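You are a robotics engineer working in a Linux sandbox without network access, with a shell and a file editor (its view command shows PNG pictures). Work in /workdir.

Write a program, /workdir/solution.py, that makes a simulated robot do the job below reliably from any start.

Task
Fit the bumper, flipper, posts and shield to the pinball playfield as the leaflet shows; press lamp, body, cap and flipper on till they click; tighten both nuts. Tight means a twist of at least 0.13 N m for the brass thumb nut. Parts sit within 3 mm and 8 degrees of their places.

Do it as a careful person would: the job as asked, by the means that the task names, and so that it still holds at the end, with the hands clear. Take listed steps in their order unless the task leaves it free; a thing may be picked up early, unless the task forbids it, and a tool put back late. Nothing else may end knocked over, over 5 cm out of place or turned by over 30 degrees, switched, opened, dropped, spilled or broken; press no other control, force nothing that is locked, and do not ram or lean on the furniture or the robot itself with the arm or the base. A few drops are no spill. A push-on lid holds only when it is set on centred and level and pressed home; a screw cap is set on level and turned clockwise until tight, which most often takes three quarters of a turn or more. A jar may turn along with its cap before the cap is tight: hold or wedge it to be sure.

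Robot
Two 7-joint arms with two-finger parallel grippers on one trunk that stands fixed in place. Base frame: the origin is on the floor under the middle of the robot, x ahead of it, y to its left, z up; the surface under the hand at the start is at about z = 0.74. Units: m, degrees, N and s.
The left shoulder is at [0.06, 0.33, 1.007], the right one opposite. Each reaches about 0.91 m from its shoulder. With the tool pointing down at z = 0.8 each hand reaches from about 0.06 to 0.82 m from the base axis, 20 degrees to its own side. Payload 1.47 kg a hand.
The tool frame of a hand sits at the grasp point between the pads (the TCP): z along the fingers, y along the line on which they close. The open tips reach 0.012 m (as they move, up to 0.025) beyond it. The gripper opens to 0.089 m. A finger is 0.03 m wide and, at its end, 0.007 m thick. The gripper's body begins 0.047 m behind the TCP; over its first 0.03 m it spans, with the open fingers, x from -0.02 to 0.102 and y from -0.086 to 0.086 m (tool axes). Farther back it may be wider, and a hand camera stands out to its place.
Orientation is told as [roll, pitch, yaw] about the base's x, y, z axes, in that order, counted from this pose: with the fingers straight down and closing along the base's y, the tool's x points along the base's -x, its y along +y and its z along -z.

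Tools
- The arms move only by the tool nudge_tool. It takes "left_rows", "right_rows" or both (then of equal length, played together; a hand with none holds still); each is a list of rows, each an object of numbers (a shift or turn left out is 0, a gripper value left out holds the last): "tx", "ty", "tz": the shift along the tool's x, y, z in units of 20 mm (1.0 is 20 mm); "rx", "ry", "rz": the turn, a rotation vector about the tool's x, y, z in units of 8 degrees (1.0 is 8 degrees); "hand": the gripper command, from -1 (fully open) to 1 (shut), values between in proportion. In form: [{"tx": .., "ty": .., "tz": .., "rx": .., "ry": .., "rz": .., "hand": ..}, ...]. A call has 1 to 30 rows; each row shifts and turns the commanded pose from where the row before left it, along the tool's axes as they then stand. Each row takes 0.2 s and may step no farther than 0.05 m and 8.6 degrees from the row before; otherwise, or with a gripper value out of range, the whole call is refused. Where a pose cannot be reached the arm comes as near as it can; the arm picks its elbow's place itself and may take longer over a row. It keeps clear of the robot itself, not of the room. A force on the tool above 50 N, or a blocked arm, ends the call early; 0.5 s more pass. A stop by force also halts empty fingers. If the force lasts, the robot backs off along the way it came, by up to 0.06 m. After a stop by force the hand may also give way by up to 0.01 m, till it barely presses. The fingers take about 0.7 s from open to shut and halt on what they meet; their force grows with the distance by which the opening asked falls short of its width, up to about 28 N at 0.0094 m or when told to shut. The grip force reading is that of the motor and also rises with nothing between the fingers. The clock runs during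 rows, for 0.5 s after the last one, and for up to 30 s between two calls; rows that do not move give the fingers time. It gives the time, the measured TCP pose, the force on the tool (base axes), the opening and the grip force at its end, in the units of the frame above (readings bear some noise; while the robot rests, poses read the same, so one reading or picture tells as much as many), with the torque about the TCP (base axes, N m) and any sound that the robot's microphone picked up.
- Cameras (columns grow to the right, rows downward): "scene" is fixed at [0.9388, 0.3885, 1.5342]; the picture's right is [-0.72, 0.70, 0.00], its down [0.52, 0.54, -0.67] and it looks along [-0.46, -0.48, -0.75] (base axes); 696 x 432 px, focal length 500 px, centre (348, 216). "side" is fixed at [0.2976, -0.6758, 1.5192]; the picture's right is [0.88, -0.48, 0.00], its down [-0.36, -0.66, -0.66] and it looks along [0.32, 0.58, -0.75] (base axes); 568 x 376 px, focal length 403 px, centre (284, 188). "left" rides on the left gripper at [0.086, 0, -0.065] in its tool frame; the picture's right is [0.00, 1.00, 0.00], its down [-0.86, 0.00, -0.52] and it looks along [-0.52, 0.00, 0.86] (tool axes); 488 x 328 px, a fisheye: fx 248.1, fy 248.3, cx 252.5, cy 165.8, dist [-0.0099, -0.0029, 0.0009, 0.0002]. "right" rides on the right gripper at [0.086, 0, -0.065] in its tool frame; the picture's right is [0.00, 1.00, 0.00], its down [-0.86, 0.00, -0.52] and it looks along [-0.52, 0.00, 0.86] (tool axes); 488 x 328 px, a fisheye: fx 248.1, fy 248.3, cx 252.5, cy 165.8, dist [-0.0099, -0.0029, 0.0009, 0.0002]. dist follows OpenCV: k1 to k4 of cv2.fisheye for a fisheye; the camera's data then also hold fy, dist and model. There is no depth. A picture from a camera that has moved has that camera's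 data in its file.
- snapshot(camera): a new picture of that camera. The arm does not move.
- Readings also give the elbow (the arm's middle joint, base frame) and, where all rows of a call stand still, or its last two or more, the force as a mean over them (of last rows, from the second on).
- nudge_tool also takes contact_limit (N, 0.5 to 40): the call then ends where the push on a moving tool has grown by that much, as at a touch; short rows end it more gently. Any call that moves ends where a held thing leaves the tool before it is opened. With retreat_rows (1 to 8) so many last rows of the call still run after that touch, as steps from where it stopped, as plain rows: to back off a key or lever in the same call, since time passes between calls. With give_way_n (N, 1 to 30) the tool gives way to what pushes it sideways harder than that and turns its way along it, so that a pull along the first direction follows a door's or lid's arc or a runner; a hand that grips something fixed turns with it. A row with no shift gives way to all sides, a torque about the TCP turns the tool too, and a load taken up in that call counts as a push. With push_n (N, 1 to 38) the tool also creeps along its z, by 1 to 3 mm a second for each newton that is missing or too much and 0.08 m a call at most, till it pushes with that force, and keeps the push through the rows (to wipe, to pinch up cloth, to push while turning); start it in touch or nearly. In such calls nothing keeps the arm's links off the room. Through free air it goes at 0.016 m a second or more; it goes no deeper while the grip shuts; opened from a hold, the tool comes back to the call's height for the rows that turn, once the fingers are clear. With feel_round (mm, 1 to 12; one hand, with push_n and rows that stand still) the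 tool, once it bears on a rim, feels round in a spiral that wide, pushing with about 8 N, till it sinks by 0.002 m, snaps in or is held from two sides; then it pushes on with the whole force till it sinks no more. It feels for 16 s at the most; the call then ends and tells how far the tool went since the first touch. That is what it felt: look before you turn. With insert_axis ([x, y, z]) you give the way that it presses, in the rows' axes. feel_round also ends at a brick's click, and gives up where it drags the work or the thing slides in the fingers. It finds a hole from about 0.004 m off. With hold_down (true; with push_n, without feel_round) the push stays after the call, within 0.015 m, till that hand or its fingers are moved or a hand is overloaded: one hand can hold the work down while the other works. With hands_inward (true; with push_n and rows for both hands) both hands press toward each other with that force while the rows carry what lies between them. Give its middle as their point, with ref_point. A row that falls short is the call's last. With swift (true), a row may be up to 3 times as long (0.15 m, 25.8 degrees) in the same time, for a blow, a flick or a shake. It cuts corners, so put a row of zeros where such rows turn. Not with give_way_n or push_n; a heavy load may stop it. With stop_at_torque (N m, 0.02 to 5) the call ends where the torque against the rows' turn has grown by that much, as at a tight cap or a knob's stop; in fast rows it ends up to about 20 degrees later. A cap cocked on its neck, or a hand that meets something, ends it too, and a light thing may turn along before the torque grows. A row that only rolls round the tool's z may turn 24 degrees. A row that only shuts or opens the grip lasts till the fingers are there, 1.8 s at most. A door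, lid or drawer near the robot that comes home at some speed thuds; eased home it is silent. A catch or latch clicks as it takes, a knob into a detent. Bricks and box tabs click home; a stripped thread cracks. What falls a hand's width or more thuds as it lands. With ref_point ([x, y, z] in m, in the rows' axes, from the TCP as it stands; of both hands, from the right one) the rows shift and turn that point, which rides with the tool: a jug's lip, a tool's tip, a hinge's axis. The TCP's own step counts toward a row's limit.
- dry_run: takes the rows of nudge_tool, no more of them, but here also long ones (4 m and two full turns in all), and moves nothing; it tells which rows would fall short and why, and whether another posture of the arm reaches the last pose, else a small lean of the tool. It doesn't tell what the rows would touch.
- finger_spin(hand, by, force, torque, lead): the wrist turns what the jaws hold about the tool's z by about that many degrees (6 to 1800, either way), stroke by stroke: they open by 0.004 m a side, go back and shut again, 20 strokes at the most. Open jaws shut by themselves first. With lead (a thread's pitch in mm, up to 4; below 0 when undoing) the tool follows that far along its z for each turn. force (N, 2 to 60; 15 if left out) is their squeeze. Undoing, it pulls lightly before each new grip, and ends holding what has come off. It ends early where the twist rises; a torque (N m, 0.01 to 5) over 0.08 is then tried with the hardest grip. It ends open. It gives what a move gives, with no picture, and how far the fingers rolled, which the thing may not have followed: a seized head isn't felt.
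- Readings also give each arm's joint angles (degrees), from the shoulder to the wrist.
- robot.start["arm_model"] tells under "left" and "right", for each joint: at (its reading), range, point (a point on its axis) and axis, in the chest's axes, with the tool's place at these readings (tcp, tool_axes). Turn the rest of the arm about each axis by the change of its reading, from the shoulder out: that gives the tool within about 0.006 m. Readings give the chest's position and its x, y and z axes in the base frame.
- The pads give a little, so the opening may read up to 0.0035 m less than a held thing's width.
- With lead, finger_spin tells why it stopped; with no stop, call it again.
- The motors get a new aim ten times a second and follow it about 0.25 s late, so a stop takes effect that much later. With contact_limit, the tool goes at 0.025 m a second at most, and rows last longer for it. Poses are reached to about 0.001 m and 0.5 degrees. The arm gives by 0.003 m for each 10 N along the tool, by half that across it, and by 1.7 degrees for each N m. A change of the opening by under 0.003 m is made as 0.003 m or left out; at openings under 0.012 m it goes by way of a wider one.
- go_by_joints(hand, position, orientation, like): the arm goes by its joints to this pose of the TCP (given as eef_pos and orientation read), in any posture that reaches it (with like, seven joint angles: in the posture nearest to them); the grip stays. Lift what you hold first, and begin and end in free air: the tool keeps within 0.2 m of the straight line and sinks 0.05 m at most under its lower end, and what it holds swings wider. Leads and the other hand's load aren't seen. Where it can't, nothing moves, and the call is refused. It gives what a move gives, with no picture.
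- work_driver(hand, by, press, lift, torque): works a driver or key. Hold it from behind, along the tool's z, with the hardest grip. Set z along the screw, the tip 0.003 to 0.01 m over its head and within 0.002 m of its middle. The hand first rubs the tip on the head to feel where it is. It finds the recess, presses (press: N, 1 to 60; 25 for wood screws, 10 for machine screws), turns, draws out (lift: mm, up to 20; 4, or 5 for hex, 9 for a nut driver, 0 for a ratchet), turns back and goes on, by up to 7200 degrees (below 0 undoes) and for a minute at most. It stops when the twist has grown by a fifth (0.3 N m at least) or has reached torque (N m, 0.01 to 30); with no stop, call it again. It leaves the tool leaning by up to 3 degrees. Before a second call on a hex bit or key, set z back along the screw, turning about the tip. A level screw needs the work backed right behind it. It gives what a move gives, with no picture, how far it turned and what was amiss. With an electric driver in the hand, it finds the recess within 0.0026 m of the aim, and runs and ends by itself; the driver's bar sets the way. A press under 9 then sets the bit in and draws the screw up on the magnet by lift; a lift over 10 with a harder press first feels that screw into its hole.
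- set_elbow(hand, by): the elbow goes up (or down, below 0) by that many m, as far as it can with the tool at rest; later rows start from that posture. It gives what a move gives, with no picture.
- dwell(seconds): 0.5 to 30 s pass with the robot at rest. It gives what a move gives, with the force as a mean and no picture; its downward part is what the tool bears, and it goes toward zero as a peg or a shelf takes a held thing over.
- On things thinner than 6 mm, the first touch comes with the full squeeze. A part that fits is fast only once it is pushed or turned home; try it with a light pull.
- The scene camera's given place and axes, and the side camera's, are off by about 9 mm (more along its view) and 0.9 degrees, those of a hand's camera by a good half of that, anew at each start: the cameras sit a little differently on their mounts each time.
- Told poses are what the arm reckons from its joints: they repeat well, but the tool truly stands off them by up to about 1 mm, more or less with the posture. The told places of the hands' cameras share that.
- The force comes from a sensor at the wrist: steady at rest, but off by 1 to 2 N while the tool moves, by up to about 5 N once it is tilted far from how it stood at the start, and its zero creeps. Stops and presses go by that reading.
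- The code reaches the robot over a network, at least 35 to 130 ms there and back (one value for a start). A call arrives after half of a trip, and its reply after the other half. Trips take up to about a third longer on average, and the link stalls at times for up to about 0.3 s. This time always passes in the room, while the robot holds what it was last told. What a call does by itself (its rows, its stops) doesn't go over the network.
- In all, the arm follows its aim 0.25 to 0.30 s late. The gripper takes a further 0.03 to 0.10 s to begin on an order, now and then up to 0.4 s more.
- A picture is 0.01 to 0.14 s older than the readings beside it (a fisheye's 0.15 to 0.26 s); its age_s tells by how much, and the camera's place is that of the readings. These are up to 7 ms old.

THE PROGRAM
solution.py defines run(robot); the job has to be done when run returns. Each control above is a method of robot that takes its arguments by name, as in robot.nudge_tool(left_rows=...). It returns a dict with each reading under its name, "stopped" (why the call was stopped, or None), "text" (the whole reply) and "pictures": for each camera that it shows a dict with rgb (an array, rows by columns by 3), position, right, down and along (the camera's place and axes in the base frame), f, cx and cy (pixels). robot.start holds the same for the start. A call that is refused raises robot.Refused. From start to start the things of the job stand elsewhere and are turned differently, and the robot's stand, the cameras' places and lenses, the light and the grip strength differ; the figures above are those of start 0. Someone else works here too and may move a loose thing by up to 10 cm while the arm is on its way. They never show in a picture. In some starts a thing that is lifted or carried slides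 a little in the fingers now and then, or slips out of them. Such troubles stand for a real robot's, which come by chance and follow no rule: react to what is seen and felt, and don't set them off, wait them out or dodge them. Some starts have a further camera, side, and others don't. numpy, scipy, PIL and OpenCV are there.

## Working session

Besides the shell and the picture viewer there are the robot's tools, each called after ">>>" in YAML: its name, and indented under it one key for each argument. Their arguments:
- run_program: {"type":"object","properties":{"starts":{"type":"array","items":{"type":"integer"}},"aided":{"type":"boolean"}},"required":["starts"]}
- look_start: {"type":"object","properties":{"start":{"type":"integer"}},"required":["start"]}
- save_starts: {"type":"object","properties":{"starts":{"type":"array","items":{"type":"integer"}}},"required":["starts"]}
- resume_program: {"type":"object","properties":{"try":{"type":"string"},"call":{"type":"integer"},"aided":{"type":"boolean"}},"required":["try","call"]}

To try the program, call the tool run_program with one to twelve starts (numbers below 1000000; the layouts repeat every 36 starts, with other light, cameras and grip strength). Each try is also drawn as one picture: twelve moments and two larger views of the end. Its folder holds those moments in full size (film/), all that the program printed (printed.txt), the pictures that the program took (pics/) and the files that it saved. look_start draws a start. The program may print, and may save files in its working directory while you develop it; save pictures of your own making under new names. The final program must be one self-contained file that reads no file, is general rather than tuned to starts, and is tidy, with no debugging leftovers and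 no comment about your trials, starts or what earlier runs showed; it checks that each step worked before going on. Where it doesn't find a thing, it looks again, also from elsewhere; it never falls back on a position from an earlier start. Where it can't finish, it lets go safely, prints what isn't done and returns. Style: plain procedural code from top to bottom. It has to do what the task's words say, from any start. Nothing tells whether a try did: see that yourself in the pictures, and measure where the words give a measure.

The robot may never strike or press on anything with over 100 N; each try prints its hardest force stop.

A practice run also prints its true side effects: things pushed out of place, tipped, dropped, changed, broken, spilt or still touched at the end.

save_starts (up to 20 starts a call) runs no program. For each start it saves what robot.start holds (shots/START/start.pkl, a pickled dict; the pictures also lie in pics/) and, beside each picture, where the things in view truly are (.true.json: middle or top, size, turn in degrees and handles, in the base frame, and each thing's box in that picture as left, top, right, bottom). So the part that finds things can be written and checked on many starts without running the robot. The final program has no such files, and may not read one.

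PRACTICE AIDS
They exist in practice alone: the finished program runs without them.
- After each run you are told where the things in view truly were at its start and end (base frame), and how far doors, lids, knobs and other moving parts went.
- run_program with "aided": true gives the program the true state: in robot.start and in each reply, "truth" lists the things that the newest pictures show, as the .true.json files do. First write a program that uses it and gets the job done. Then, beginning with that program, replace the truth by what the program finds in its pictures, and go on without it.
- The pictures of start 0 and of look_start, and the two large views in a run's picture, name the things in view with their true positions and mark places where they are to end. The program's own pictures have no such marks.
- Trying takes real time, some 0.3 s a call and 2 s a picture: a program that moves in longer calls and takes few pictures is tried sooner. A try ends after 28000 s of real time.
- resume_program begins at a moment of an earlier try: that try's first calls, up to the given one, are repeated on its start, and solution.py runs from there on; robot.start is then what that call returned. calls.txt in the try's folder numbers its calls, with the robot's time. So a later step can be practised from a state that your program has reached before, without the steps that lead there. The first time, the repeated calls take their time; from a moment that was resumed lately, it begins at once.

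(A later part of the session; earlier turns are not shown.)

```bash
cd /workdir; cat src/c_board.py src/d_calib.py src/e_shapes.py
```

```text
# ---------------------------------------------------------------- the playfield

BOARD_TOP = 0.034
BOARD_HALF = np.array([0.135, 0.085])
PRINT_SCALE = np.array([0.9926, 0.9885]) * MM
BUMPER_MM = (-72, 20)
DOTS_MM = ((0, 58), (6, 28), (12, -2))
STUDS_MM = ((58, 58), (102, 18), (108, 62))
SHAFT_MM, FLIPPER_TIP_MM = (88, -34), (37.8, -63)
WORK_LOW, WORK_HIGH = np.array([0.15, -0.7]), np.array([1.1, 1.1])
PATCH_HALF = 0.6


def draw_print(step):
    """The playfield's print with a margin of table round it, as a coarse template."""
    fine = 0.001
    half = np.round((BOARD_HALF + 0.012) / step) * step
    x, y = np.moveaxis(plane_grid(-half + fine / 2, half, fine)[..., :2] / PRINT_SCALE, -1, 0)
    light = np.degrees(np.arctan2(y - BUMPER_MM[1], x - BUMPER_MM[0])) % 22.5 < 11.25
    image = np.where(light[..., None], (70, 135, 175), (60, 95, 140)).astype(np.float32)
    discs = [(BUMPER_MM, 48, (215, 210, 195)), (BUMPER_MM, 45, (205, 105, 75)),
             (BUMPER_MM, 39, (215, 210, 195)), (BUMPER_MM, 37, (60, 75, 100))]
    discs += [(dot, 10.5, (220, 195, 85)) for dot in DOTS_MM]
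    discs += [(stud, 10, (190, 170, 120)) for stud in STUDS_MM]
    discs.append((np.mean(STUDS_MM, 0), 17, (190, 170, 120)))
    for inset, colour in ((0.8, (215, 210, 195)), (-0.8, (50, 65, 95))):
        for share in np.linspace(0, 1, 20):
            centre = np.add(np.multiply(SHAFT_MM, 1 - share), np.multiply(FLIPPER_TIP_MM, share))
            discs.append((centre, 15 - 5.7 * share + inset, colour))
    discs.append((SHAFT_MM, 8, (190, 190, 190)))
    for centre, radius, colour in discs:
        image[np.hypot(x - centre[0], y - centre[1]) < radius] = colour
    image[(abs(x + 75) < 48) & (abs(y + 60) < 6)] = (125, 150, 170)
    image[(abs(x) > 135) | (abs(y) > 85)] = (165, 130, 90)
    return cv2.resize(image, None, fx=fine / step, fy=fine / step, interpolation=cv2.INTER_AREA)


def pattern(image, shown, width):
    """Local contrast of an image, freed from glare and brightness."""
    weight = shown.astype(np.float32)

    def smooth(values, sigma):
        total = cv2.GaussianBlur(values * weight[..., None], (0, 0), sigma).reshape(values.shape)
        return total / (cv2.GaussianBlur(weight, (0, 0), sigma)[..., None] + 1e-3)

    detail = smooth(image, 0.8) - smooth(image, width)
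    energy = smooth((detail ** 2).mean(-1, keepdims=True), 1.5 * width)
    return (detail / np.sqrt(energy + 30) * weight[..., None]).astype(np.float32)


def match_print(view, near=None):
    """Searches a view for the playfield, anywhere or close to a pose; gives (pose, score)."""
    step = 0.004 if near is None else 0.002
    template = draw_print(step)
    template = pattern(template, np.ones(template.shape[:2], bool), 0.012 / step)
    z = TABLE_Z + BOARD_TOP
    if near is None:
        grid = plane_grid((0.25, -0.5), (1.0, 0.7), step, z)
        yaws = np.arange(0, 360, 6)
    else:
        grid = plane_grid(near[:2, 3] - 0.2, near[:2, 3] + 0.2, step, z)
        yaws = heading(near[:, 0]) + np.arange(-8, 8.1, 2)
    image = pattern(*flatten(view, grid, 0.6), 0.012 / step)
    size = int(0.33 / step) | 1
    best = (None, -1.0)
    for yaw in yaws:
        spin = turn("z", yaw)[:2, :2]
        offset = (size - 1) / 2 - spin @ (np.array(template.shape[1::-1]) - 1) / 2
        turned = cv2.warpAffine(template, np.c_[spin, offset], (size, size))
        scores = cv2.matchTemplate(image, turned, cv2.TM_CCORR) / (turned ** 2).sum()
        row, column = np.unravel_index(scores.argmax(), scores.shape)
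        if scores[row, column] > best[1]:
            best = (upright(*grid[row + size // 2, column + size // 2], yaw), scores[row, column])
    return best


def print_edges():
    """Points on the print's edges with their normals, colour steps and kinds."""
    groups = [(arc(BUMPER_MM, 36.85, 60), (1, 0.8, 0.6), "bold"),
              (arc(BUMPER_MM, 48, 72), (-1, -0.8, -0.5), "bold")]
    groups += [(arc(dot, 10.4, 20), (-1, -0.7, 0), "bold") for dot in DOTS_MM]
    for stud, (start, end) in zip(STUDS_MM, ((25, 295), (155, 415), (-80, 165))):
        groups.append((arc(stud, 10, 14, start, end), (-1, -0.7, 0), "bold"))
    groups.append((rounded_outline((SHAFT_MM, FLIPPER_TIP_MM), (14.9, 9.3), 3.5), (1, 1, 0.8), "line"))
    covers = [(dot, 15) for dot in DOTS_MM + STUDS_MM] + [((90, 45), 26)]
    covers += [(centre, 18) for centre in np.linspace(SHAFT_MM, FLIPPER_TIP_MM, 4)]
    for ray in range(32):
        along = turn("z", 11.25 * ray)[:2, :2]
        points = BUMPER_MM + np.arange(53, 230, 5)[:, None] * along[:, 0]
        keep = (abs(points) < (130, 80)).all(1) & ~((points[:, 0] < -20) & (abs(points[:, 1] + 60) < 12))
        for centre, radius in covers:
            keep &= np.linalg.norm(points - centre, axis=1) > radius
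        groups.append(((points[keep], np.tile(along[:, 1] * (-1) ** ray, (keep.sum(), 1))), (0.2, 1, 1), "ray"))
    corners = np.array([(135, 85), (-135, 85), (-135, -85), (135, -85)])
    groups.append((rounded_outline(corners, (0.1,) * 4, 9), (1, 0, -1), "rim"))
    counts = [len(points) for (points, _), _, _ in groups]
    return SimpleNamespace(
        points=lifted(np.vstack([points for (points, _), _, _ in groups]) * PRINT_SCALE),
        normals=lifted(np.vstack([normals for (_, normals), _, _ in groups])),
        steps=np.repeat(unit([step for _, step, _ in groups]), counts, 0),
        kinds=np.repeat([kind for _, _, kind in groups], counts))


PRINT = print_edges()


def find_print_edges(view, board, reach):
    """Looks for each edge of the print within reach pixels of where the pose puts it."""
    pixels = project(view, apply(board, PRINT.points))
    along = unit(project(view, apply(board, PRINT.points + 1e-4 * np.cross(UP, PRINT.normals))) - pixels)
    across = along[:, ::-1] * (-1, 1)
    offsets = np.arange(-reach - 3, reach + 3.01, 0.25)
    line = pixels[:, None] + offsets[:, None] * across[:, None]
    colours = sample(view.rgb, line[:, :, None] + np.arange(-1.5, 2)[:, None] * along[:, None, None]).mean(2)
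    profile = np.einsum("nsc,nc->ns", colours, PRINT.steps)
    response = 4 * gaussian_filter1d(profile, 3, order=1)
    thin = PRINT.kinds == "line"
    response[thin] = -16 * gaussian_filter1d(profile[thin] - profile[thin].mean(1, keepdims=True), 4, order=2)
    response = response[:, 12:-12]
    peak = response[:, 1:-1].argmax(1) + 1
    before, top, after = (response[np.arange(len(peak)), peak + i] for i in (-1, 0, 1))
    shown = sample(view.clear, line).min(1) > 0.9
    found = shown & (top >= before) & (top >= after) & (top > 1.0)
    offset = offsets[12:][peak] + 0.125 * (before - after) / np.minimum(before - 2 * top + after, -1e-6)
    return pixels + offset[:, None] * across, across, found, shown


def track_print(view, board, reaches=(5, 3, 2), slack=(4, 4, 2, 0.3, 0.3, 1.5)):
    """Refines the playfield's pose in one view; slack tells how far off it may be."""
    x = np.zeros(6)
    for reach in reaches:
        pixels, across, found, shown = find_print_edges(view, board @ twist(x), reach)
        used = PRINT.kinds != ("ray" if reach > 5 else "rim")
        found &= used
        points, pixels, across = PRINT.points[found], pixels[found], across[found]

        def misses(x):
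            return ((project(view, apply(board @ twist(x), points)) - pixels) * across).sum(1)

        def costs(x):
            return np.r_[soften(misses(x) * 6 / reach), x / slack]

        if found.sum() < 40:
            return SimpleNamespace(pose=board, count=0, share=0.0)
        x = least_squares(costs, x, method="lm", max_nfev=70).x
    good = abs(misses(x)) < 0.5
    return SimpleNamespace(pose=board @ twist(x), points=points[good], pixels=pixels[good], across=across[good],
                           count=good.sum(), share=good.sum() / (shown & used).sum())


def soften(misses):
    """Residuals whose squares grow only slowly for outliers."""
    return np.sign(misses) * np.sqrt(np.log1p(misses ** 2))


# ---------------------------------------------------------------- calibrating the hand cameras

def locate_print(view, near):
    """The playfield's pose in a view whose camera may be a centimetre or two off."""
    rough, _ = match_print(view, near)
    return track_print(view, rough, (10, 7, 4, 2.5, 2), (15, 15, 15, 2, 2, 4))


def fit_mount(views, tracks):
    """The camera's true place on its hand and the playfield's pose, from several views of the print."""
    first = tracks[0].pose
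    guess = upright(*first[:2, 3], TABLE_Z + BOARD_TOP, heading(first[:, 0]))
    sway = np.array([0.25, 0.25, 0.25, 0.04, 0.04, 0.04])

    def costs(x):
        board = guess @ twist(x[6:12])
        terms = [x[:12] / (10, 10, 15, 1, 1, 1, 50, 50, 0.3, 0.15, 0.15, 10), x[12:] / np.tile(sway, len(views))]
        for i, (view, track) in enumerate(zip(views, tracks)):
            to_camera = inverse(view.told @ twist(x[:6])) @ board @ twist(x[12 + 6 * i:18 + 6 * i])
            misses = ((to_pixels(view, apply(to_camera, track.points)) - track.pixels) * track.across).sum(1)
            terms.append(misses / 0.6)
        return np.concatenate(terms)

    x = least_squares(costs, np.zeros(12 + 6 * len(views)), method="lm", max_nfev=600).x
    return twist(x[:6]), guess @ twist(x[6:12])


# ---------------------------------------------------------------- the shapes of the parts

HOLES_MM = np.array(STUDS_MM) - np.mean(STUDS_MM, 0)


def loft(outline, *profile):
    """A surface swept round an outline, as facets and the edges between them.

    The profile lists (offset, height) in millimetres with the outside to its right;
    an offset of None is the outline's middle, and a word names the paint from there on.
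    """
    points, normals = outline
    hoops, paints, paint = [], [], None
    for item in profile:
        if isinstance(item, str):
            paint = item
            continue
        hoop = lifted(0 * points + points.mean(0) if item[0] is None else points + item[0] * normals, item[1])
        count = int(np.linalg.norm(hoop - hoops[-1], axis=1).max() / 3) + 1 if hoops else 0
        hoops += list(np.linspace(hoops[-1], hoop, count + 1)[1:]) if hoops else [hoop]
        paints += [paint] * count
    corners = np.array(hoops) * MM
    round_steps = np.roll(corners, -1, 1) - corners
    middles = corners + round_steps / 2
    widths, lengths = (round_steps[1:] + round_steps[:-1]) / 2, np.diff(middles, axis=0)
    facing = unit(np.cross(widths, lengths)).reshape(-1, 3)
    paints = np.repeat(paints, len(points))
    index = np.arange(len(facing)).reshape(-1, len(points))
    pairs = np.r_[np.c_[index[:-1].ravel(), index[1:].ravel()], np.c_[np.roll(index, 1, 1).ravel(), index.ravel()]]
    first, second = pairs.T
    return SimpleNamespace(
        centres=((middles[1:] + middles[:-1]) / 2).reshape(-1, 3), normals=facing, paints=paints,
        widths=widths.reshape(-1, 3), lengths=lengths.reshape(-1, 3),
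        points=np.r_[middles[1:-1], (corners[1:] + corners[:-1]) / 2].reshape(-1, 3),
        tangents=np.r_[round_steps[1:-1], np.diff(corners, axis=0)].reshape(-1, 3), sides=facing[pairs],
        sharp=((facing[first] * facing[second]).sum(1) < 0.72) | (paints[first] != paints[second]))


def lathe(count, *profile, at=(0, 0)):
    return loft(arc(at, 0, count), *profile)


def joined(*shapes):
    return SimpleNamespace(**{key: np.concatenate([vars(shape)[key] for shape in shapes]) for key in vars(shapes[0])})


def ring_shape():
    pieces = [lathe(48, "steel", (17, 38.6), (17, 37.1), (28, 41.2), (28, 44.2), (17, 40.1), (17, 38.6))]
    for side in (-1, 1):
        ear = rounded_outline(side * np.array([(36.8, 3.7), (28, 3.7), (28, -3.7), (36.8, -3.7)]), (0.1,) * 4, 3)
        pieces.append(loft(ear, "steel", (None, 41.5), (0, 41.5), (0, 44), (None, 44)))
        pieces.append(lathe(10, "steel", (0, 0), (1.3, 0.4), (2.2, 2), (2.2, 41.5), at=(side * 33, 0)))
    return joined(*pieces)


def shield_shape():
    plate = loft(rounded_outline(HOLES_MM, (10, 10, 10), 2.5), "orange", (None, 0), (0, 0), (0, 3), (None, 3))
    holes = [lathe(14, "orange", (3.5, 3), (3, 3), "dark", (3, 0), "orange", (3.5, 0), at=hole) for hole in HOLES_MM]
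    tips = arc((0, 0), 1, 10)[0] * np.tile((12.7, 5), 5)[:, None]
    star = np.linspace(tips, np.roll(tips, -1, 0), 3, endpoint=False, axis=1).reshape(-1, 2)
    return joined(plate, *holes, loft((star, unit(star)), "orange", (0.5, 3.1), (0, 3.1), "white", (None, 3.1)))


SHAPES = {
    "spring": lathe(32, "steel", (9.1, 4), (9.1, 1.3), (9.35, 0.75), (9.9, 0.5), (10.45, 0.75), (10.7, 1.3),
                    (10.7, 7.7), (10.45, 8.25), (9.9, 8.5), (9.35, 8.25), (9.1, 7.7), (9.1, 4)),
    "skirt": lathe(48, "yellow", (8.7, 7), (13, 7), (25, 0), (27, 0), (27, 1), (13, 10), (13, 17), (8.7, 17), (8.7, 7),
                   (9, 7)),
    "ring": ring_shape(),
    "lamp": lathe(20, "brass", (0, 0), (3, 0), (3.7, 0.3), (4, 1), (4, 9.2), "amber", (6.4, 11.7), (6.4, 21),
                  (5.5, 23.5), (3.2, 25.3), (0, 26)),
    "body": lathe(48, "white", (8.5, 8), (8.5, 0), (13, 0), (13, 10), (24.1, 15.8), (24.1, 31), (21.6, 31),
                  (21.6, 16), (7.1, 12.8), (7.1, 8)),
    "cap": lathe(48, "red", (0, 12), (18, 12), (18, 0), (21, 0), (21, 5.5), (27.8, 5.5), (27.8, 14.6), (23, 18.4),
                 (15, 20.1), "white", (8.9, 20.1), "blue", (0, 20.1)),
    "flipper": loft(rounded_outline(((0, 0), (58, 0)), (10.5, 5), 2.5), "white", (None, 0), (0, 0), (0, 3.2),
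                    "red", (1.4, 4.2), (2, 6), (2, 12.4), (1.4, 14.2), (0, 15.2),
                    "white", (0, 19.8), (-0.6, 21.4), (-2, 22), (None, 22)),
    "post": lathe(24, "green", (3, 0), (7.6, 0), (7, 11.5), "steel", (8.1, 12.2), (8.6, 13.6), (8.1, 15), (6.7, 15.7),
                  "green", (6.5, 24), (3, 24), "dark", (3, 20)),
    "shield": shield_shape(),
    "nut": lathe(32, "dark", (2.3, 3), (2.3, 0), "brass", (6, 0), (6, 4), (10, 4), (10, 13), (2.3, 13), "dark", (2.3, 10)),
}


def seen_edges(shape, eye):
    """Which edges of a shape show as outline or crease from a point in the shape's frame."""
    rays = unit(eye - shape.points)
    front = np.einsum("esk,ek->es", shape.sides, rays) > 0
    chosen = np.flatnonzero((front[:, 0] != front[:, 1]) | (shape.sharp & front.any(1)))
    return chosen[~hidden(shape, shape.points[chosen], eye)]


def hidden(shape, points, eye):
    """Which points the shape covers as seen from the eye."""
    facets = ((eye - shape.centres) * shape.normals).sum(1) > 0
    centres, normals = shape.centres[facets], shape.normals[facets]
    rays = unit(eye - points)
    depth = ((centres * normals).sum(1) - points @ normals.T) / np.maximum(rays @ normals.T, 1e-6)
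    hit = depth > 1.5 * MM
    for side in (shape.widths[facets], shape.lengths[facets]):
        hit &= abs(points @ side.T + depth * (rays @ side.T) - (centres * side).sum(1)) < 0.52 * (side ** 2).sum(1)
    return hit.any(1)


def outline_in(view, shape, pose):
    """The edges of a placed shape in a view: points in the shape's frame, pixels, directions and weights."""
    chosen = seen_edges(shape, apply(inverse(pose), view.pose[:3, 3]))
    points = shape.points[chosen]
    pixels = project(view, apply(pose, points))
    runs = project(view, apply(pose, points + shape.tangents[chosen])) - pixels
    return points, pixels, unit(runs), np.linalg.norm(runs, axis=1)


# ---------------------------------------------------------------- fitting shapes to pictures

def grain(view):
    """For each pixel the doubled angle of its edge, as a vector that fades where there is only noise."""
    if view.grain is None:
        smooth = cv2.GaussianBlur(view.rgb, (0, 0), 0.7)
        dx, dy = (cv2.Scharr(smooth, -1, i, 1 - i, scale=1 / 32) for i in (1, 0))
        xx, xy, yy = (dx * dx).sum(-1), (dx * dy).sum(-1), (dy * dy).sum(-1)
        floor = 15 + 4 * np.median((xx + yy)[view.clear > 0])
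        view.grain = np.dstack([yy - xx, -2 * xy]) * (view.clear / (xx + yy + floor))[..., None]
    return view.grain


def edge_scores(view, shape, pose, offsets=np.zeros((1, 3))):
    """How well the picture's edges follow the shape's, for each of some shifts of it; 1 is best."""
    points, _, along, weights = outline_in(view, shape, pose)
    doubled = np.c_[along[:, 0] ** 2 - along[:, 1] ** 2, 2 * along.prod(1)] * (weights / weights.sum())[:, None]
    return np.einsum("nek,ek->n", sample(grain(view), project(view, apply(pose, points) + offsets[:, None])), doubled)


def search_shape(views, shape, poses, span, step):
    """The best level shift of each of some poses, as (score, pose) with the best first."""
    offsets = plane_grid((-span, -span), (span + step / 2,) * 2, step).reshape(-1, 3)
    offsets = offsets[np.linalg.norm(offsets, axis=1) <= span + step / 2]
    found = []
    for pose in poses:
        scores = np.mean([edge_scores(view, shape, pose, offsets) for view in views], 0)
        found.append((scores.max(), frame(offsets[scores.argmax()]) @ pose))
    return sorted(found, key=lambda item: -item[0])


def find_shape_edges(view, shape, pose, reach):
    """The picture's edges next to those of the placed shape."""
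    points, pixels, along, weights = outline_in(view, shape, pose)
    across = along[:, ::-1] * (-1, 1)
    offsets = np.arange(-reach - 2, reach + 2.01, 0.25)
    line = pixels[:, None] + offsets[:, None] * across[:, None]
    colours = sample(view.rgb, line[:, :, None] + np.arange(-1, 2)[:, None] * along[:, None, None]).mean(2)
    response = np.linalg.norm(4 * gaussian_filter1d(colours, 2.4, axis=1, order=1), axis=2)[:, 8:-8]
    offsets = offsets[9:-9]
    before, top, after = response[:, :-2], response[:, 1:-1], response[:, 2:]
    appeal = (top >= before) * (top >= after) * top / (top + 15) / (1 + (offsets / reach) ** 2 * 3)
    best = np.arange(len(points)), appeal.argmax(1)
    offset = offsets[best[1]] + 0.125 * (before - after)[best] / np.minimum((before - 2 * top + after)[best], -1e-6)
    trust = (appeal[best] > 0) * top[best] ** 2 / (top[best] ** 2 + 100) * (sample(view.clear, line).min(1) > 0.9)
    found = pixels + offset[:, None] * across
    beside = abs(found @ along.T - (pixels * along).sum(1)) < weights / 2 + 0.2
    nearer = abs(found @ across.T - (pixels * across).sum(1)) < abs(offset)[:, None] - 0.3
    trust *= ~(beside & nearer & (abs(along @ along.T) > 0.9)).any(1)
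    return points, found, across, np.sqrt(trust * np.minimum(weights, 4) / 4)


def fit_shape(views, shape, pose, slack, about, guess=None):
    """Refines a pose; slack tells how far it may be off along and round the axes of the frame about."""
    local = inverse(about) @ pose
    x = np.zeros(6) if guess is None else untwist(inverse(about) @ guess @ inverse(local)).round(3)
    for reach in (3, 2, 1.5):
        edges = [find_shape_edges(view, shape, about @ twist(x) @ local, reach) for view in views]

        def costs(x):
            moved = about @ twist(x) @ local
            terms = [x / slack]
            for view, (points, pixels, across, weights) in zip(views, edges):
                misses = ((project(view, apply(moved, points)) - pixels) * across).sum(1)
                terms.append(weights * soften(misses * 3 / reach))
            return np.concatenate(terms)

        x = least_squares(costs, x, method="lm", max_nfev=70).x
    pose = about @ twist(x) @ local
    return np.mean([edge_scores(view, shape, pose)[0] for view in views]), pose
```

```bash
cd /workdir; cat src/f_find.py src/g_room.py
```

```text
# ---------------------------------------------------------------- colours

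# Ranges of hue, saturation and brightness; a paint may have two.
PAINTS = {
    "wood": [(24, 40, 0.17, 0.56, 70, 300)],
    "yellow": [(41, 66, 0.15, 2, 60, 300)],
    "amber": [(23, 37, 0.56, 2, 110, 300)],
    "orange": [(14, 30, 0.56, 2, 90, 300), (14, 25.5, 0.15, 2, 140, 300)],
    "brass": [(30, 64, 0.56, 2, 30, 300), (39, 64, 0.15, 2, 60, 300)],
    "red": [(-20, 13, 0.25, 2, 40, 300)],
    "green": [(95, 175, 0.2, 2, 20, 300)],
    "blue": [(200, 245, 0.15, 2, 40, 300)],
    "white": [(-99, 400, -1, 0.2, 70, 300)],
    "dark": [(-99, 400, -1, 2, -20, 110)],
}


def paint_map(view, paint):
    """How well each pixel matches a paint, from 0 to 1; steel is what is paler than the wood round it."""
    if paint not in view.paints:
        hue, saturation, brightness = cv2.split(cv2.cvtColor(cv2.GaussianBlur(view.rgb, (0, 0), 0.8), cv2.COLOR_RGB2HSV))
        if paint == "steel":
            match = within(saturation / wood_level(view, saturation), -1, 0.68, 0.25)
            match = cv2.morphologyEx(match, cv2.MORPH_TOPHAT, np.ones((45, 45)))
        else:
            hue = (hue + 60) % 360 - 60
            match = np.max([within(hue, *limits[:2], 3) * within(saturation, *limits[2:4], 0.08)
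                            * within(brightness, *limits[4:], 20) for limits in PAINTS[paint]], 0)
        view.paints[paint] = np.uint8(255 * match)
    return view.paints[paint] / np.float32(255)


def within(values, low, high, softness):
    return np.clip(np.minimum(values - low, high - values) / softness + 0.5, 0, 1)


def wood_level(view, values):
    """What an image's values are on the bare table round each pixel."""
    wood = paint_map(view, "wood") + 1e-4

    def spread(image):
        small = cv2.resize(image, None, fx=0.125, fy=0.125, interpolation=cv2.INTER_AREA)
        return cv2.resize(cv2.GaussianBlur(small, (0, 0), 4), image.shape[::-1]) + 0.02 * image.mean()

    return spread(values * wood) / spread(wood) + 1e-3


def against_wood(view):
    """The logarithm of each pixel's colour over that of the bare table round it."""
    return np.dstack([np.log(channel / wood_level(view, channel)) for channel in cv2.split(view.rgb + 8)])


def paint_share(view, shape, pose):
    """The share of a placed shape's visible surface that shows its own paint."""
    eye = apply(inverse(pose), view.pose[:3, 3])
    areas = (np.cross(shape.widths, shape.lengths) * unit(eye - shape.centres)).sum(1)
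    facets = np.flatnonzero(areas > 0)[::3]
    facets = facets[~hidden(shape, shape.centres[facets], eye)]
    pixels = project(view, apply(pose, shape.centres[facets]))
    matches = sum(sample(paint_map(view, paint), pixels) * (shape.paints[facets] == paint) for paint in set(shape.paints))
    return np.average(matches, weights=areas[facets])


# ---------------------------------------------------------------- the table as a map

MAP_STEP = 0.003


def block(pose, half, radius=0.0):
    """An obstacle: a box round the pose, widened in its x and y by a radius."""
    return SimpleNamespace(pose=pose, half=np.array(half, float), radius=radius)


def to_cells(points):
    return (np.asarray(points)[..., :2] - WORK_LOW) / MAP_STEP


def shadow(view, points, z):
    """The map cells at a height that lie behind the hull of some points in a view."""
    eye = view.pose[:3, 3]
    cast = eye + (points - eye) * ((eye[2] - z) / np.maximum(eye[2] - points[:, 2:], 0.01))
    return cv2.convexHull(np.int32(to_cells(cast).round()))


def mosaic(job, views, images, height=0.0, parts=()):
    """The views' images of the table blended onto a level map, and where it is seen well enough.

    What the playfield, the leaflets and the given parts cover is left out.
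    """
    grid = plane_grid(WORK_LOW, WORK_HIGH, MAP_STEP, TABLE_Z + height)
    screens = screens_of(job) + [part_points(part) for part in parts]
    total, weights = 0.0, 1e-9
    for view, image in zip(views, images):
        pixels = project(view, grid)
        rays = view.pose[:3, 3] - grid
        weight = np.float32((sample(view.clear, pixels) > 0.99) * (0.3 * rays[..., 2] / (rays ** 2).sum(-1)) ** 3)
        weight *= sample(job.table, to_cells(grid - rays * height / rays[..., 2:]))
        for points in screens:
            cv2.fillConvexPoly(weight, shadow(view, points, TABLE_Z + height), 0)
        weight = cv2.erode(weight, np.ones((3, 3)))
        total = total + sample(np.atleast_3d(image), pixels) * weight[..., None]
        weights = weights + weight
    seen = weights > 0.005
    return np.squeeze(total * (seen / weights)[..., None]), seen


def peaks(values, spacing, count, least):
    """The places of a map's highest peaks."""
    values, found = values.copy(), []
    while len(found) < count and values.max() > least:
        cell = cv2.minMaxLoc(values)[3]
        found.append(WORK_LOW + np.array(cell) * MAP_STEP)
        cv2.circle(values, cell, int(spacing / MAP_STEP), 0, -1)
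    return found


def find_leaflets(job, views):
    """The poses of the leaflets' lower edges, with x leading away from the robot."""
    paper, _ = mosaic(job, views, (paint_map(view, "white") - paint_map(view, "wood") for view in views))
    half = int(0.26 / MAP_STEP) * MAP_STEP
    cells = plane_grid((-half, -half), (half + MAP_STEP / 2,) * 2, MAP_STEP)
    yaws, scores = np.arange(-40, 41, 2), []
    for yaw in yaws:
        x, y, _ = np.moveaxis(apply(turn("z", -yaw), cells), -1, 0)
        inside, beside = abs(y) < 0.21, abs(abs(y) - 0.225) < 0.015
        strips = ((abs(x - 0.008) < 0.008) & inside, (abs(x + 0.008) < 0.008) & inside, (abs(x - 0.01) < 0.01) & beside)
        kernel = sum(share * strip / strip.sum() for share, strip in zip((0.5, -0.4, -0.1), strips))
        scores.append(cv2.filter2D(paper, -1, kernel, borderType=cv2.BORDER_CONSTANT))
    best_yaw = yaws[np.argmax(scores, 0)]
    return [upright(*place, TABLE_Z, sample(np.float32(best_yaw), to_cells(place)))
            for place in peaks(np.max(scores, 0), 0.4, 3, 0.4)]


def screens_of(job):
    """The corners of the playfield and of the leaflets."""
    wedge = [(x, y, z) for y in (-0.215, 0.215) for x, z in ((-0.004, 0), (0.135, 0.267), (0.195, 0))]
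    board = box_points((*-BOARD_HALF - 0.002, -BOARD_TOP), (*BOARD_HALF + 0.002, 0), 1)
    return [apply(job.board, board)] + [apply(leaflet, wedge) for leaflet in job.leaflets]


def find_table(job, views):
    """The map cells of the table top round the playfield."""
    wood, _ = mosaic(job, views, (paint_map(view, "wood") for view in views))
    wood = cv2.morphologyEx(np.uint8(wood > 0.3), cv2.MORPH_OPEN, np.ones((7, 7)))
    outline = max(cv2.findContours(wood, cv2.RETR_EXTERNAL, cv2.CHAIN_APPROX_SIMPLE)[0], key=cv2.contourArea)
    table = cv2.fillConvexPoly(0 * wood, cv2.convexHull(outline), 1)
    x, y, _ = np.moveaxis(plane_grid(WORK_LOW, WORK_HIGH, MAP_STEP), -1, 0)
    return table * (abs(y - job.board[1, 3]) < PATCH_HALF) * (x < 1.0)


# ---------------------------------------------------------------- finding the parts

def part_kind(count, paint, middle, size, tilts, period, least):
    """How a part is found.

    Its paint shows over a size round its middle, and it rests at one of the tilts;
    it looks the same after a turn by the period (0: round), and a sight scores at least so much.
    """
    return SimpleNamespace(count=count, paint=paint, middle=np.array(middle) * MM, size=size * MM,
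                           tilts=tilts, period=period, least=least)


KINDS = {
    "cap": part_kind(1, "red", (0, 0, 16), 56, (0,), 0, 0.4),
    "skirt": part_kind(1, "yellow", (0, 0, 7), 54, (0,), 0, 0.4),
    "shield": part_kind(1, "orange", (0, 0, 3), 56, (0,), 360, 0.4),
    "body": part_kind(1, "steel", (0, 0, 24), 48, (0,), 0, 0.4),
    "flipper": part_kind(1, "steel", (22, 0, 20), 30, (0,), 360, 0.4),
    "post": part_kind(3, "green", (0, 0, 15), 17, (0,), 0, 0.2),
    "nut": part_kind(2, "brass", (0, 0, 10), 20, (0,), 0, 0.3),
    "lamp": part_kind(1, "amber", (0, 0, 17), 14, (90,), 0, 0.2),
    "ring": part_kind(1, "steel", (0, 0, 42), 56, (57, 36, 0), 180, 0.2),
    "spring": part_kind(1, "steel", (0, 0, 5), 22, (0,), 0, 0.2),
}
REST_HEIGHT = 0.018


def resting(name, place, yaw, tilt, height=0.0):
    """The pose of a part that lies with its middle over a place, on something of that height."""
    pose = turn("z", yaw) @ turn("x", tilt)
    middle = apply(pose, KINDS[name].middle)
    return shift(*place[:2] - middle[:2], TABLE_Z + height - apply(pose, SHAPES[name].points)[:, 2].min()) @ pose


def rest_poses(name, place, tilts, height, step=15):
    kind = KINDS[name]
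    return [resting(name, place, yaw, tilt, height) for tilt in tilts
            for yaw in range(0, 360 if tilt % 180 else max(kind.period, 1), step)]


def best_views(views, point, radius, count, screens=()):
    """The views that show a spot best."""
    rim = point + lifted(arc((0, 0), radius, 12)[0])

    def worth(view):
        ray = view.pose[:3, 3] - point
        shown = sample(view.clear, project(view, rim))
        for points in screens:
            hull = shadow(view, points, point[2])
            shown = shown * [cv2.pointPolygonTest(hull, tuple(cell), False) < 0 for cell in to_cells(rim)]
        return shown.mean() ** 4 * max(ray[2], 0) ** 0.5 / np.linalg.norm(ray) ** 1.5

    ranked = sorted(((worth(view), view) for view in views), key=lambda item: -item[0])
    return [view for value, view in ranked[:count] if value >= 0.4 * ranked[0][0]]


def likeness(views, name, pose):
    """How much the views look like a part at a pose, from its edges and its paint."""
    shape = SHAPES[name]
    weight = 0.3 if name == "ring" else 0.8
    return np.mean([edge_scores(view, shape, pose)[0] * (1 - weight * (1 - paint_share(view, shape, pose)))
                    for view in views])


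def sight(views, name, poses, span, step):
    """The best fit of a resting part near some poses, as (likeness, pose)."""
    slack = (4, 4, 0.1, 2 if name == "ring" else 0.1, 0.1, 10 if KINDS[name].period or poses[0][2, 2] < 0.9 else 0.1)
    fits = []
    for _, pose in search_shape(views[:2], SHAPES[name], poses, span, step)[:4]:
        _, pose = fit_shape(views, SHAPES[name], pose, slack, upright(*pose[:3, 3], heading(pose[:, 0])))
        fits.append((likeness(views, name, pose), pose))
    return max(fits, key=lambda item: item[0])


def part_points(part):
    return apply(part.pose, SHAPES[part.name].points)


def find_kind(job, views, name, tilts, height):
    """Sights of a kind of part anywhere on the table, with the best first."""
    kind = KINDS[name]
    thin = name == "ring"
    level = apply(resting(name, np.zeros(2), 0, tilts[0], height), kind.middle)[2]
    screens = screens_of(job)
    paint, _ = mosaic(job, views, (paint_map(view, kind.paint) for view in views), level - TABLE_Z, job.parts)
    paint = cv2.morphologyEx(paint, cv2.MORPH_TOPHAT, np.ones((7 if thin else int(kind.size / MAP_STEP) + 3,) * 2))
    width = 0.35 * kind.size / MAP_STEP
    blobs = cv2.GaussianBlur(paint, (0, 0), width) - 0.8 * cv2.GaussianBlur(paint, (0, 0), 2.2 * width)
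    found = []
    for place in peaks(blobs, max(0.6 * kind.size, 0.025), kind.count + 7, max(0.005, 0.15 * blobs.max())):
        near = best_views(views, np.r_[place, level], 0.5 * kind.size, 3, screens)
        span = 0.036 if thin else 0.002 + 0.35 * kind.size
        found.append(sight(near, name, rest_poses(name, place, tilts, height), span, min(0.002, span / 9)))
        if sum(score > 0.5 for score, _ in found) >= kind.count + 2 * (kind.count > 1):
            break
    return sorted(found, key=lambda item: -item[0])


def middle_of(part):
    return apply(part.pose, KINDS[part.name].middle)


def overlapping(part, others):
    """Whether a part would share its place with one of the others."""
    points = part_points(part)[::5]
    return any((KDTree(part_points(other)).query(points)[0] < 0.004).mean() > 0.25 for other in others)


def find_parts(job, views, name):
    """Adds what the views show of the missing parts of a kind to the known ones; gives the doubtful places."""
    kind = KINDS[name]
    doubtful = []
    for score, pose in find_kind(job, views, name, kind.tilts, REST_HEIGHT * (name == "shield")):
        part = SimpleNamespace(name=name, pose=pose)
        if missing(job, name) and not overlapping(part, job.parts):
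            (job.parts if score > kind.least else doubtful).append(part)
            note("   found" if score > kind.least else "   doubt", name, round(score, 2), middle_of(part), round(tilt_of(pose))) #dev
    return [middle_of(part) for part in doubtful]


def missing(job, name):
    return KINDS[name].count - sum(part.name == name for part in job.parts)


def find_clutter(job, views):
    """Points over whatever else lies on the table."""
    ratios, _ = mosaic(job, views, map(against_wood, views), 0.015, job.parts)
    odd = np.uint8(abs(ratios.mean(-1)) + 1.5 * np.ptp(ratios, axis=-1) > 0.27)
    odd = cv2.morphologyEx(cv2.morphologyEx(odd, cv2.MORPH_CLOSE, np.ones((3, 3))), cv2.MORPH_OPEN, np.ones((4, 4)))
    return plane_grid(WORK_LOW, WORK_HIGH, MAP_STEP, TABLE_Z + 0.02)[odd > 0]


# ---------------------------------------------------------------- what stands in the way

MARGINS_MM = (1, 2, 4, 7, 12, 20)
PINS = joined(
    lathe(24, "white", (8, 0), (8, 21), "brass", (6.3, 21), (6.3, 33), (4.45, 33), (4.45, 25), at=BUMPER_MM),
    lathe(12, "steel", (3.2, 1), (3.2, 17), (0, 17), at=SHAFT_MM),
    *(lathe(10, "steel", (2, 0), (2, top), (0, top), at=stud) for stud, top in zip(STUDS_MM, (30, 36, 36))))


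def disc(radius):
    return cv2.getStructuringElement(cv2.MORPH_ELLIPSE, (2 * radius + 1,) * 2)


def make_relief(job, without=None):
    """Height maps of all that stands on the table, widened by each of the margins."""
    clouds = [part_points(part) for part in job.parts if part is not without]
    clouds += [apply(job.board, plane_grid(-BOARD_HALF, BOARD_HALF + MM, 2 * MM)), apply(job.board, PINS.points)]
    slope = plane_grid((-0.008, -0.22), (0.2, 0.221), 3 * MM)
    slope[..., 2] = np.interp(slope[..., 0], (-0.008, 0.128), (0.002, 0.27))
    clouds += [apply(leaflet, slope) for leaflet in job.leaflets]
    points = np.vstack([cloud.reshape(-1, 3) for cloud in clouds] + [job.clutter])
    size = np.int32(np.round((WORK_HIGH - WORK_LOW) / MM))
    heights = np.full(size[::-1], TABLE_Z, np.float32)
    cells = np.clip(np.int32(np.round((points[:, :2] - WORK_LOW) / MM)), 0, size - 1)
    np.maximum.at(heights, (cells[:, 1], cells[:, 0]), points[:, 2])
    x, y = (WORK_LOW[i] + MM * np.arange(size[i]) for i in (0, 1))
    heights[np.ix_(abs(y - job.board[1, 3]) > PATCH_HALF + 0.06, x > 0.4)] = 1.04
    relief = [cv2.morphologyEx(heights, cv2.MORPH_CLOSE, np.ones((5, 5)))]
    for step in np.diff((0,) + MARGINS_MM):
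        relief.append(cv2.dilate(relief[-1], disc(step)))
    return relief[1:]


def margin(relief, points):
    """For each of some point sets the sideways room, in millimetres, by which it clears the relief."""
    points = np.float32(points)
    cells = np.clip(np.int32((points[..., :2] - WORK_LOW) / MM + 0.5), 0, np.array(relief[0].shape[::-1]) - 1)
    sets, near = np.nonzero(points[..., 2] < relief[-1][cells[..., 1], cells[..., 0]] + MM)
    room = np.full(len(points), MARGINS_MM[-1])
    for heights, narrower in reversed(list(zip(relief, (0,) + MARGINS_MM))):
        room[sets[points[sets, near, 2] < heights[cells[sets, near, 1], cells[sets, near, 0]] + MM]] = narrower
    return room


@functools.cache
def hand_points(*openings):
    """Points on the fingers at some openings and, with room to spare, on the hand and its wrist."""
    points = [box_points(*box, step) for opening in openings
              for box, step in zip(hand_boxes(opening), 2 * (0.004, 0.007, 0.01, 0.015))]
    points += [box_points(low - 0.005, high + 0.005, 0.016) for low, high in hand_boxes(0)[8:]]
    return np.vstack(points + [box_points((-0.05, -0.06, -0.3), (0.05, 0.06, -0.19), 0.025)])


def forearm_points(arm, joints):
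    """Points on the forearm for a stack of joint angles."""
    places = forward(arm, joints)[1]
    spine = np.linspace(places[:, 3], places[:, 4], 9, axis=1)
    return (spine[:, :, None] + 0.06 * unit(box_points((-1, -1, -1), (1, 1, 0), 1.1))).reshape(len(joints), -1, 3)


# ---------------------------------------------------------------- travelling

CARRY_Z = 0.925
HIGH_Z = 1.09


def park_pose(arm):
    return tool_pose((0.27, 0.56 * arm.side, HIGH_Z), 45 * arm.side)


def is_parked(arm):
    return np.linalg.norm(arm.aim[:3, 3] - park_pose(arm)[:3, 3]) < 0.02


def drawn_in(arm, joints):
    """The same bearing and roll, with the hand high and near the shoulder."""
    posture = solve_joints(arm, tool_pose((*arm.shoulder[:2] + (0.36, 0), HIGH_Z), 0)[None])[0][0]
    posture[0] = -arm.side * heading(forward(arm, joints[None])[1][0, 4] - arm.shoulder)
    posture[6] = joints[6]
    return posture


def route_is_clear(arm, relief, points, route):
    """Whether joint moves through these postures keep at least as clear as their ends are."""
    joints = np.vstack([np.linspace(a, b, int(abs(b - a)[:6].max() / 1.5 + abs(b - a)[6] / 10) + 2)
                        for a, b in zip(route, route[1:])])
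    room = margin(relief, np.hstack([apply(forward(arm, joints)[0], points), forearm_points(arm, joints)]) - 0.012 * UP)
    return room.min() >= min(room[0], room[-1]) and (room[3:-3] > 0).all()


def travel(job, arm, pose, relief):
    """Takes the hand through free air to a pose, once the other hand is out of the way."""
    other = job.arms[HANDS[arm.name == "left"]]
    if not is_parked(other) and not np.allclose(pose, park_pose(arm)):
        travel(job, other, park_pose(other), relief)
    (goal,), (reached,) = solve_joints(arm, pose[None])
    if not reached:
        return False
    now = reading(job, arm, "joint angles")
    points = hand_points(round(gap_now(job, arm), 3))
    if arm.held is not None:
        points = np.vstack([points, apply(arm.held.in_hand, SHAPES[arm.held.name].points[::5])])
    first, second = drawn_in(arm, now), drawn_in(arm, goal)
    clear = (stops for stops in ([], [second], [first]) if route_is_clear(arm, relief, points, [now, *stops, goal]))
    for stops in itertools.chain(clear, [[first, second]]):
        if all(swing(job, arm, forward(arm, stop[None])[0][0], stop) for stop in stops) and swing(job, arm, pose, goal):
            return True
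    return False


def raised(poses):
    """Tool poses lifted straight up to where hand and load pass over the work."""
    poses = poses.copy()
    poses[..., 2, 3] = np.maximum(poses[..., 2, 3] + 0.05, CARRY_Z)
    return poses
```

```bash
cd /workdir; cat src/h_plan.py src/i_look.py
```

```text
# ---------------------------------------------------------------- choosing how to hold a part

def grip(point, width, depth, azimuths=(90, 270), floor=1.5, cost=0.0, tilts=(0, 180)):
    """Where the pads take a part that rests within a range of tilts, in its own frame and in millimetres.

    The tips reach a depth past the point and stay above the floor; the camera faces one of the azimuths.
    """
    return SimpleNamespace(point=np.array(point) * MM, width=width * MM, depth=depth * MM, azimuths=azimuths,
                           floor=floor * MM, cost=cost, tilts=tilts)


def shield_grip(corner):
    """From a corner of the shield to the side across from it."""
    first, second = np.delete(HOLES_MM, corner, 0)
    along = unit(second - first)
    across = first + along * ((HOLES_MM[corner] - first) @ along) - HOLES_MM[corner]
    return grip((*HOLES_MM[corner] + across / 2, 1.5), np.linalg.norm(across) + 19.4, 6,
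                (heading(along), heading(-along)), floor=-12)


GRIPS = {
    "spring": [grip((0, 0, 5.5), 21.4, 4)],
    "skirt": [grip((0, 0, 14.5), 25.6, 5, floor=9.5)],
    "ring": [grip((0, 0, 42.5), 74, 7), grip((0, 0, 42.5), 56, 7, (0, 180, 30, -30, 150, 210), tilts=(0, 10)),
             grip((0, 24, 41.2), 5, 5, (0, 180), cost=2, tilts=(45, 70))],
    "lamp": [grip((0, 0, 16.5), 12.8, 5)],
    "body": [grip((0, 0, 25), 48, 6)],
    "cap": [grip((0, 0, 11), 55.7, 5)],
    "flipper": [grip((0, 0, 10), 24.1, 6, (0, 180)), grip((26, 0, 10), 77, 6, cost=1.5)],
    "post": [grip((0, 0, 14), 15, 7)],
    "shield": [shield_grip(corner) for corner in (0, 1)],
    "nut": [grip((0, 0, 9), 19.3, 5)],
}
TILTS = (0, 10, -10, 20, -20, 28.5, -28.5, 36, -36, 45, 57, 64)


def tilt_of(pose):
    return np.degrees(np.arccos(np.clip(pose[2, 2], -1, 1)))


def holds_of(part):
    """The ways to hold a part as it lies, with the simplest first; each has the tool's pose in the part's frame."""
    holds = []
    level = tilt_of(part.pose) < 8
    for spot in GRIPS[part.name]:
        if not spot.tilts[0] <= tilt_of(part.pose) <= spot.tilts[1]:
            continue
        point, tip = apply(part.pose, spot.point), tip_reach(spot.width)
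        floor = max(TABLE_Z + 1.5 * MM, level * (part.pose[2, 3] + spot.floor))
        azimuths = spot.azimuths[:1] if level and KINDS[part.name].period == 0 else spot.azimuths
        for azimuth, tilt in itertools.product(azimuths, TILTS):
            options = []
            for aside in np.array((0, 4, -4, 8, -8, 11, -11, 12.5, -12.5)) * MM:
                tool = tool_pose(point, heading(part.pose[:, 0]) + azimuth, tilt) @ shift(aside, 0, spot.depth - tip)
                tool[2, 3] += max(floor - apply(tool, [(-0.015, 0, tip), (0.015, 0, tip)])[:, 2].min(), 0)
                x, _, z = apply(inverse(tool), point)
                inset = min(0.015 - abs(x), tip - z)
                local = inverse(part.pose) @ tool
                if inset > 1.5 * MM:
                    options.append((0.004 / inset + abs(x) / 0.05 + (tilt / 60) ** 2 + (180 - tilt_of(local)) / 30, local))
            for cost, local in sorted(options, key=lambda option: option[0])[:1 if level else 3]:
                holds += [SimpleNamespace(tool=local, point=spot.point, width=spot.width, cost=spot.cost + cost + extra,
                                          opening=min(spot.width + play, FULL_OPENING))
                          for play, extra in ((0.014, 0), (0.007, 1))]
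    return sorted(holds, key=lambda hold: hold.cost)


def variants(name, pose):
    """The poses in which a part is just the same."""
    step = KINDS[name].period or (15 if abs(pose[2, 2]) > 0.99 else 180)
    return np.array([pose @ turn("z", yaw) for yaw in range(0, 360, step)])


def efforts(arm, relief, tools, points):
    """How hard it is for an arm to take each of some tool poses; endless where it lacks reach or room."""
    outward = tools.copy()
    outward[:, :3, 3] += 0.012 * unit((tools[:, :3, 3] - 0.25 * tools[:, :3, 2] - arm.shoulder) * (1, 1, 0))
    joints, reached = solve_joints(arm, np.concatenate([outward, raised(outward)]))
    usable = np.flatnonzero(reached.reshape(2, -1).all(0))
    costs = np.full(len(tools), np.inf)
    if len(usable):
        joints = joints[usable]
        room = margin(relief, np.hstack([apply(tools[usable], points), forearm_points(arm, joints)]))
        spare = np.minimum(joints - arm.limits[:, 0], arm.limits[:, 1] - joints).min(1)
        costs[usable] = np.where((room > 0) & (spare > 8), 4 / np.maximum(room, 1), np.inf)
        costs[usable] += (joints[:, 6] / 250) ** 2 + (joints[:, 4] / 90) ** 2 + (15 / spare) ** 2
    return costs


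def easiest(job, relief, tools, opening, extra=0.0):
    """The arm and the tool pose that are the least effort, or (None, None)."""
    costs = np.array([efforts(arm, relief, tools, hand_points(opening)) + extra + 0.3 * is_parked(arm)
                      for arm in job.arms.values()])
    hand, best = np.unravel_index(costs.argmin(), costs.shape)
    return (job.arms[HANDS[hand]], tools[best]) if np.isfinite(costs.min()) else (None, None)


def plan_move(job, relief, part, goals, limit=np.inf, sweep=0):
    """The easiest way for one hand to take a part to one of some poses, or None.

    At the goal the hand must be free to go round by the sweep.
    """
    best = None
    starts = variants(part.name, part.pose) if abs(part.pose[2, 2]) > 0.99 else part.pose[None]
    for hold in holds_of(part):
        points = hand_points(hold.width, hold.opening)
        for arm in job.arms.values():
            first = efforts(arm, relief, starts @ hold.tool, points) if hold.cost + 0.5 < limit else [np.inf]
            if hold.cost + min(first) + 0.25 < limit:
                second = maximum_filter1d(efforts(arm, relief, goals @ hold.tool, points), sweep // 15 + 1, mode="wrap")
                if hold.cost + min(first) + min(second) < limit:
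                    limit = hold.cost + min(first) + min(second)
                    best = SimpleNamespace(arm=arm, part=part, hold=hold, start=starts[np.argmin(first)], relief=relief,
                                           goal=goals[np.argmin(second)], cost=limit, direct=True)
    return best


def free_spots(job, relief):
    """Places on the bare table with room round them, as near as may be to both arms."""
    grid = plane_grid(WORK_LOW, WORK_HIGH, MAP_STEP)[..., :2]
    bare = np.uint8((sample(relief[0], (grid - WORK_LOW) / MM) < TABLE_Z + MM) & (job.table > 0))
    room = np.minimum(cv2.distanceTransform(bare, cv2.DIST_L2, 5) * MAP_STEP, 0.065)
    return peaks(np.float32(room * (1 - 0.6 * np.linalg.norm(grid - (0.42, 0), axis=-1))), 0.25, 3, 0.025)


def plan_set_down(job, relief, part, goals, limit, sweep):
    """The easiest way to lay a part elsewhere on the table so that it can be fitted from there, or None."""
    stages = []
    tilt = KINDS[part.name].tilts[0]
    for spot in free_spots(job, relief):
        for pose in rest_poses(part.name, spot, (tilt,), 0.0, 45):
            onward = plan_move(job, relief, SimpleNamespace(name=part.name, pose=pose), goals,
                               min([limit - 1.5] + [cost + 2 for cost, _ in stages]), sweep)
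            stages += [(onward.cost, pose)] if onward else []
    best = None
    for cost, pose in sorted(stages, key=lambda stage: stage[0]):
        plan = plan_move(job, relief, part, variants(part.name, shift(z=MM) @ pose), limit - cost)
        if plan:
            best, plan.direct, limit = plan, False, cost + plan.cost
    return best


def plan_step(job, step, parts):
    """How to bring one of some loose parts to its seat, directly or by way of the table."""
    goals = variants(step.name, job.board @ step.seat @ shift(z=step.drop))
    reliefs = [make_relief(job, part) for part in parts]
    for sweep in (90, 30) if step.name == "nut" else (0,):
        plans = [plan_move(job, relief, part, goals, np.inf, sweep) for relief, part in zip(reliefs, parts)]
        plan = min(filter(None, plans), key=lambda plan: plan.cost, default=None)
        for relief, part in zip(reliefs, parts):
            plan = plan or plan_set_down(job, relief, part, goals, np.inf, sweep)
        if plan:
            return plan
    return None


# ---------------------------------------------------------------- the leaflet's steps

def leaflet_step(name, at, seat, entry, yaw=0, drop=0.0, click=False):
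    """A part's place on the playfield, with its heights in millimetres: seated, and on meeting its pin.

    It may be let go by the drop above its seat.
    """
    return SimpleNamespace(name=name, seat=upright(*np.array((*at, seat)) * MM, yaw), rise=(entry - seat) * MM,
                           drop=drop * MM, click=click, part=None, done=False)


def leaflet_steps():
    return [leaflet_step("spring", BUMPER_MM, 0, 33),
            leaflet_step("skirt", BUMPER_MM, 2.8, 33),
            leaflet_step("ring", BUMPER_MM, -14.3, 6),
            leaflet_step("lamp", BUMPER_MM, 24.7, 33, drop=4.5, click=True),
            leaflet_step("body", BUMPER_MM, 21, 51, drop=1.3, click=True),
            leaflet_step("cap", BUMPER_MM, 46.2, 52, drop=1.3, click=True),
            leaflet_step("flipper", SHAFT_MM, 1.9, 17, yaw=210, drop=1.3, click=True),
            *(leaflet_step("post", stud, 0, 36) for stud in STUDS_MM),
            leaflet_step("shield", np.mean(STUDS_MM, 0), 24, 36),
            *(leaflet_step("nut", stud, 27, 36) for stud in STUDS_MM[1:])]


# ---------------------------------------------------------------- looking round

def find_board(job):
    """A first rough pose of the playfield, from the pictures at hand or else from over the table."""
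    pictures = job.robot.start["pictures"]
    job.board, score = max((match_print(make_view(pictures[hand])) for hand in HANDS), key=lambda match: match[1])
    for arm, y in itertools.product(job.arms.values(), (0.1, 0.35)):
        pose = tool_pose((0.5, y * arm.side, HIGH_Z), 0, 31)
        if score < 0.35 and travel(job, arm, pose, make_relief(job)):
            job.board, score = max((job.board, score), match_print(look(job, arm)), key=lambda match: match[1])
    note("board", score) #dev
    return score > 0.25


def calibrate(job, arm):
    """Finds where a hand's camera truly sits by viewing the print from several sides; gives the views."""
    centre = job.board[:3, 3]
    outward = unit((centre - arm.shoulder) * (1, 1, 0))
    relief = make_relief(job)
    views = []
    for tilts, spins, distance in (((5, 15, 25, 35), (-90, 0, 90), 0.13), ((35, 45, 55), (90, 0, -90), 0.15)):
        poses = np.array([tool_pose(centre, heading(outward), tilt) @ shift(z=-distance) for tilt in tilts])
        pose = poses[solve_joints(arm, frame(0.02 * outward) @ poses)[1].argmax()]
        views += [look(job, arm) for spin in spins if travel(job, arm, pose @ turn("z", spin), relief)]
    tracks = [locate_print(view, job.board) for view in views]
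    good = [(view, track) for view, track in zip(views, tracks) if track.share > 0.4]
    if len(good) >= 3:
        arm.mount, board = fit_mount(*zip(*good))
        job.board = upright(*board[:3, 3], heading(board[:, 0]))
    note("calib", arm.name, len(good), untwist(arm.mount).round(1)) #dev
    return [mounted(view, arm.mount) for view in views]


def sweep_table(job, arm, aside=0.0):
    """Views of the table round the playfield, as far as it lies on an arm's side."""
    relief = make_relief(job)
    lanes = [y for y in job.board[1, 3] + aside + np.array((-0.32, -0.11, 0.11, 0.32)) if y * arm.side > 0]
    poses = [tool_pose((0.42, y, 0.93), 0, 31) for y in lanes] + [tool_pose((0.66, y, 0.93), 0, 40) for y in lanes[::-1]]
    return [look(job, arm) for pose in poses if travel(job, arm, pose, relief)]


def survey(job):
    """Calibrates both cameras and maps the table with all that lies on it."""
    views = []
    for arm in job.arms.values():
        set_opening(job, arm, 0)
        views += calibrate(job, arm) + sweep_table(job, arm)
    for view in views: keep(job, "survey", view) #dev
    job.leaflets = find_leaflets(job, views)
    job.table = find_table(job, views)
    doubtful = {name: find_parts(job, views, name) for name in KINDS}
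    for name, places in doubtful.items():
        look_closer(job, name, places)
    job.clutter = find_clutter(job, views)


def look_at(job, point, count=2):
    """Close views of a point from different sides."""
    relief = make_relief(job)
    angles = np.array(list(itertools.product(range(0, 360, 30), (5, 20, 35, 50))))
    tools = np.array([tool_pose(point, *pair) for pair in angles]) @ frame(-apply(CAMERA_IN_TOOL, (0, -0.04, 0.22)))
    extra = angles[:, 1] / 40
    views = []
    for _ in range(count):
        arm, tool = easiest(job, relief, tools, 0.0, extra)
        if arm is not None and travel(job, arm, tool, relief):
            if gap_now(job, arm) > 0.002:
                set_opening(job, arm, 0)
            views.append(look(job, arm))
            keep(job, "close", views[-1]) #dev
            extra = extra + 3 * np.maximum(1 - abs(wrap(angles[:, 0] - heading(tool[:, 0]))) / 120, 0)
    return views


def look_closer(job, name, places):
    """Looks for the missing parts of a kind at some places, one after the other."""
    for place in places[:3]:
        views = look_at(job, place) if missing(job, name) else []
        if views:
            find_parts(job, views, name)


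def find_again(job, name, places):
    """Looks for missing parts first where they may be and then all over the table."""
    look_closer(job, name, places)
    for aside in (0.0, -0.07):
        if missing(job, name):
            views = []
            for arm in job.arms.values():
                set_opening(job, arm, 0)
                views += sweep_table(job, arm, aside)
            for view in views: keep(job, "again", view) #dev
            look_closer(job, name, find_parts(job, views, name))


def forget(job, part):
    job.parts = [other for other in job.parts if other is not part]


def follow_board(job, view):
    """Brings the playfield's pose up to date from a view."""
    track = track_print(view, job.board, (8, 5, 3, 2), (4, 4, 0.3, 0.05, 0.05, 1.5))
    note("   board", track.count, round(track.share, 2), untwist(inverse(job.board) @ track.pose).round(1)) #dev
    if track.count > 80:
        job.board = upright(*track.pose[:3, 3], heading(track.pose[:, 0]))
        for step in job.steps:
            if step.part is not None:
                step.part.pose = job.board @ step.seat
    return track.count > 80
```

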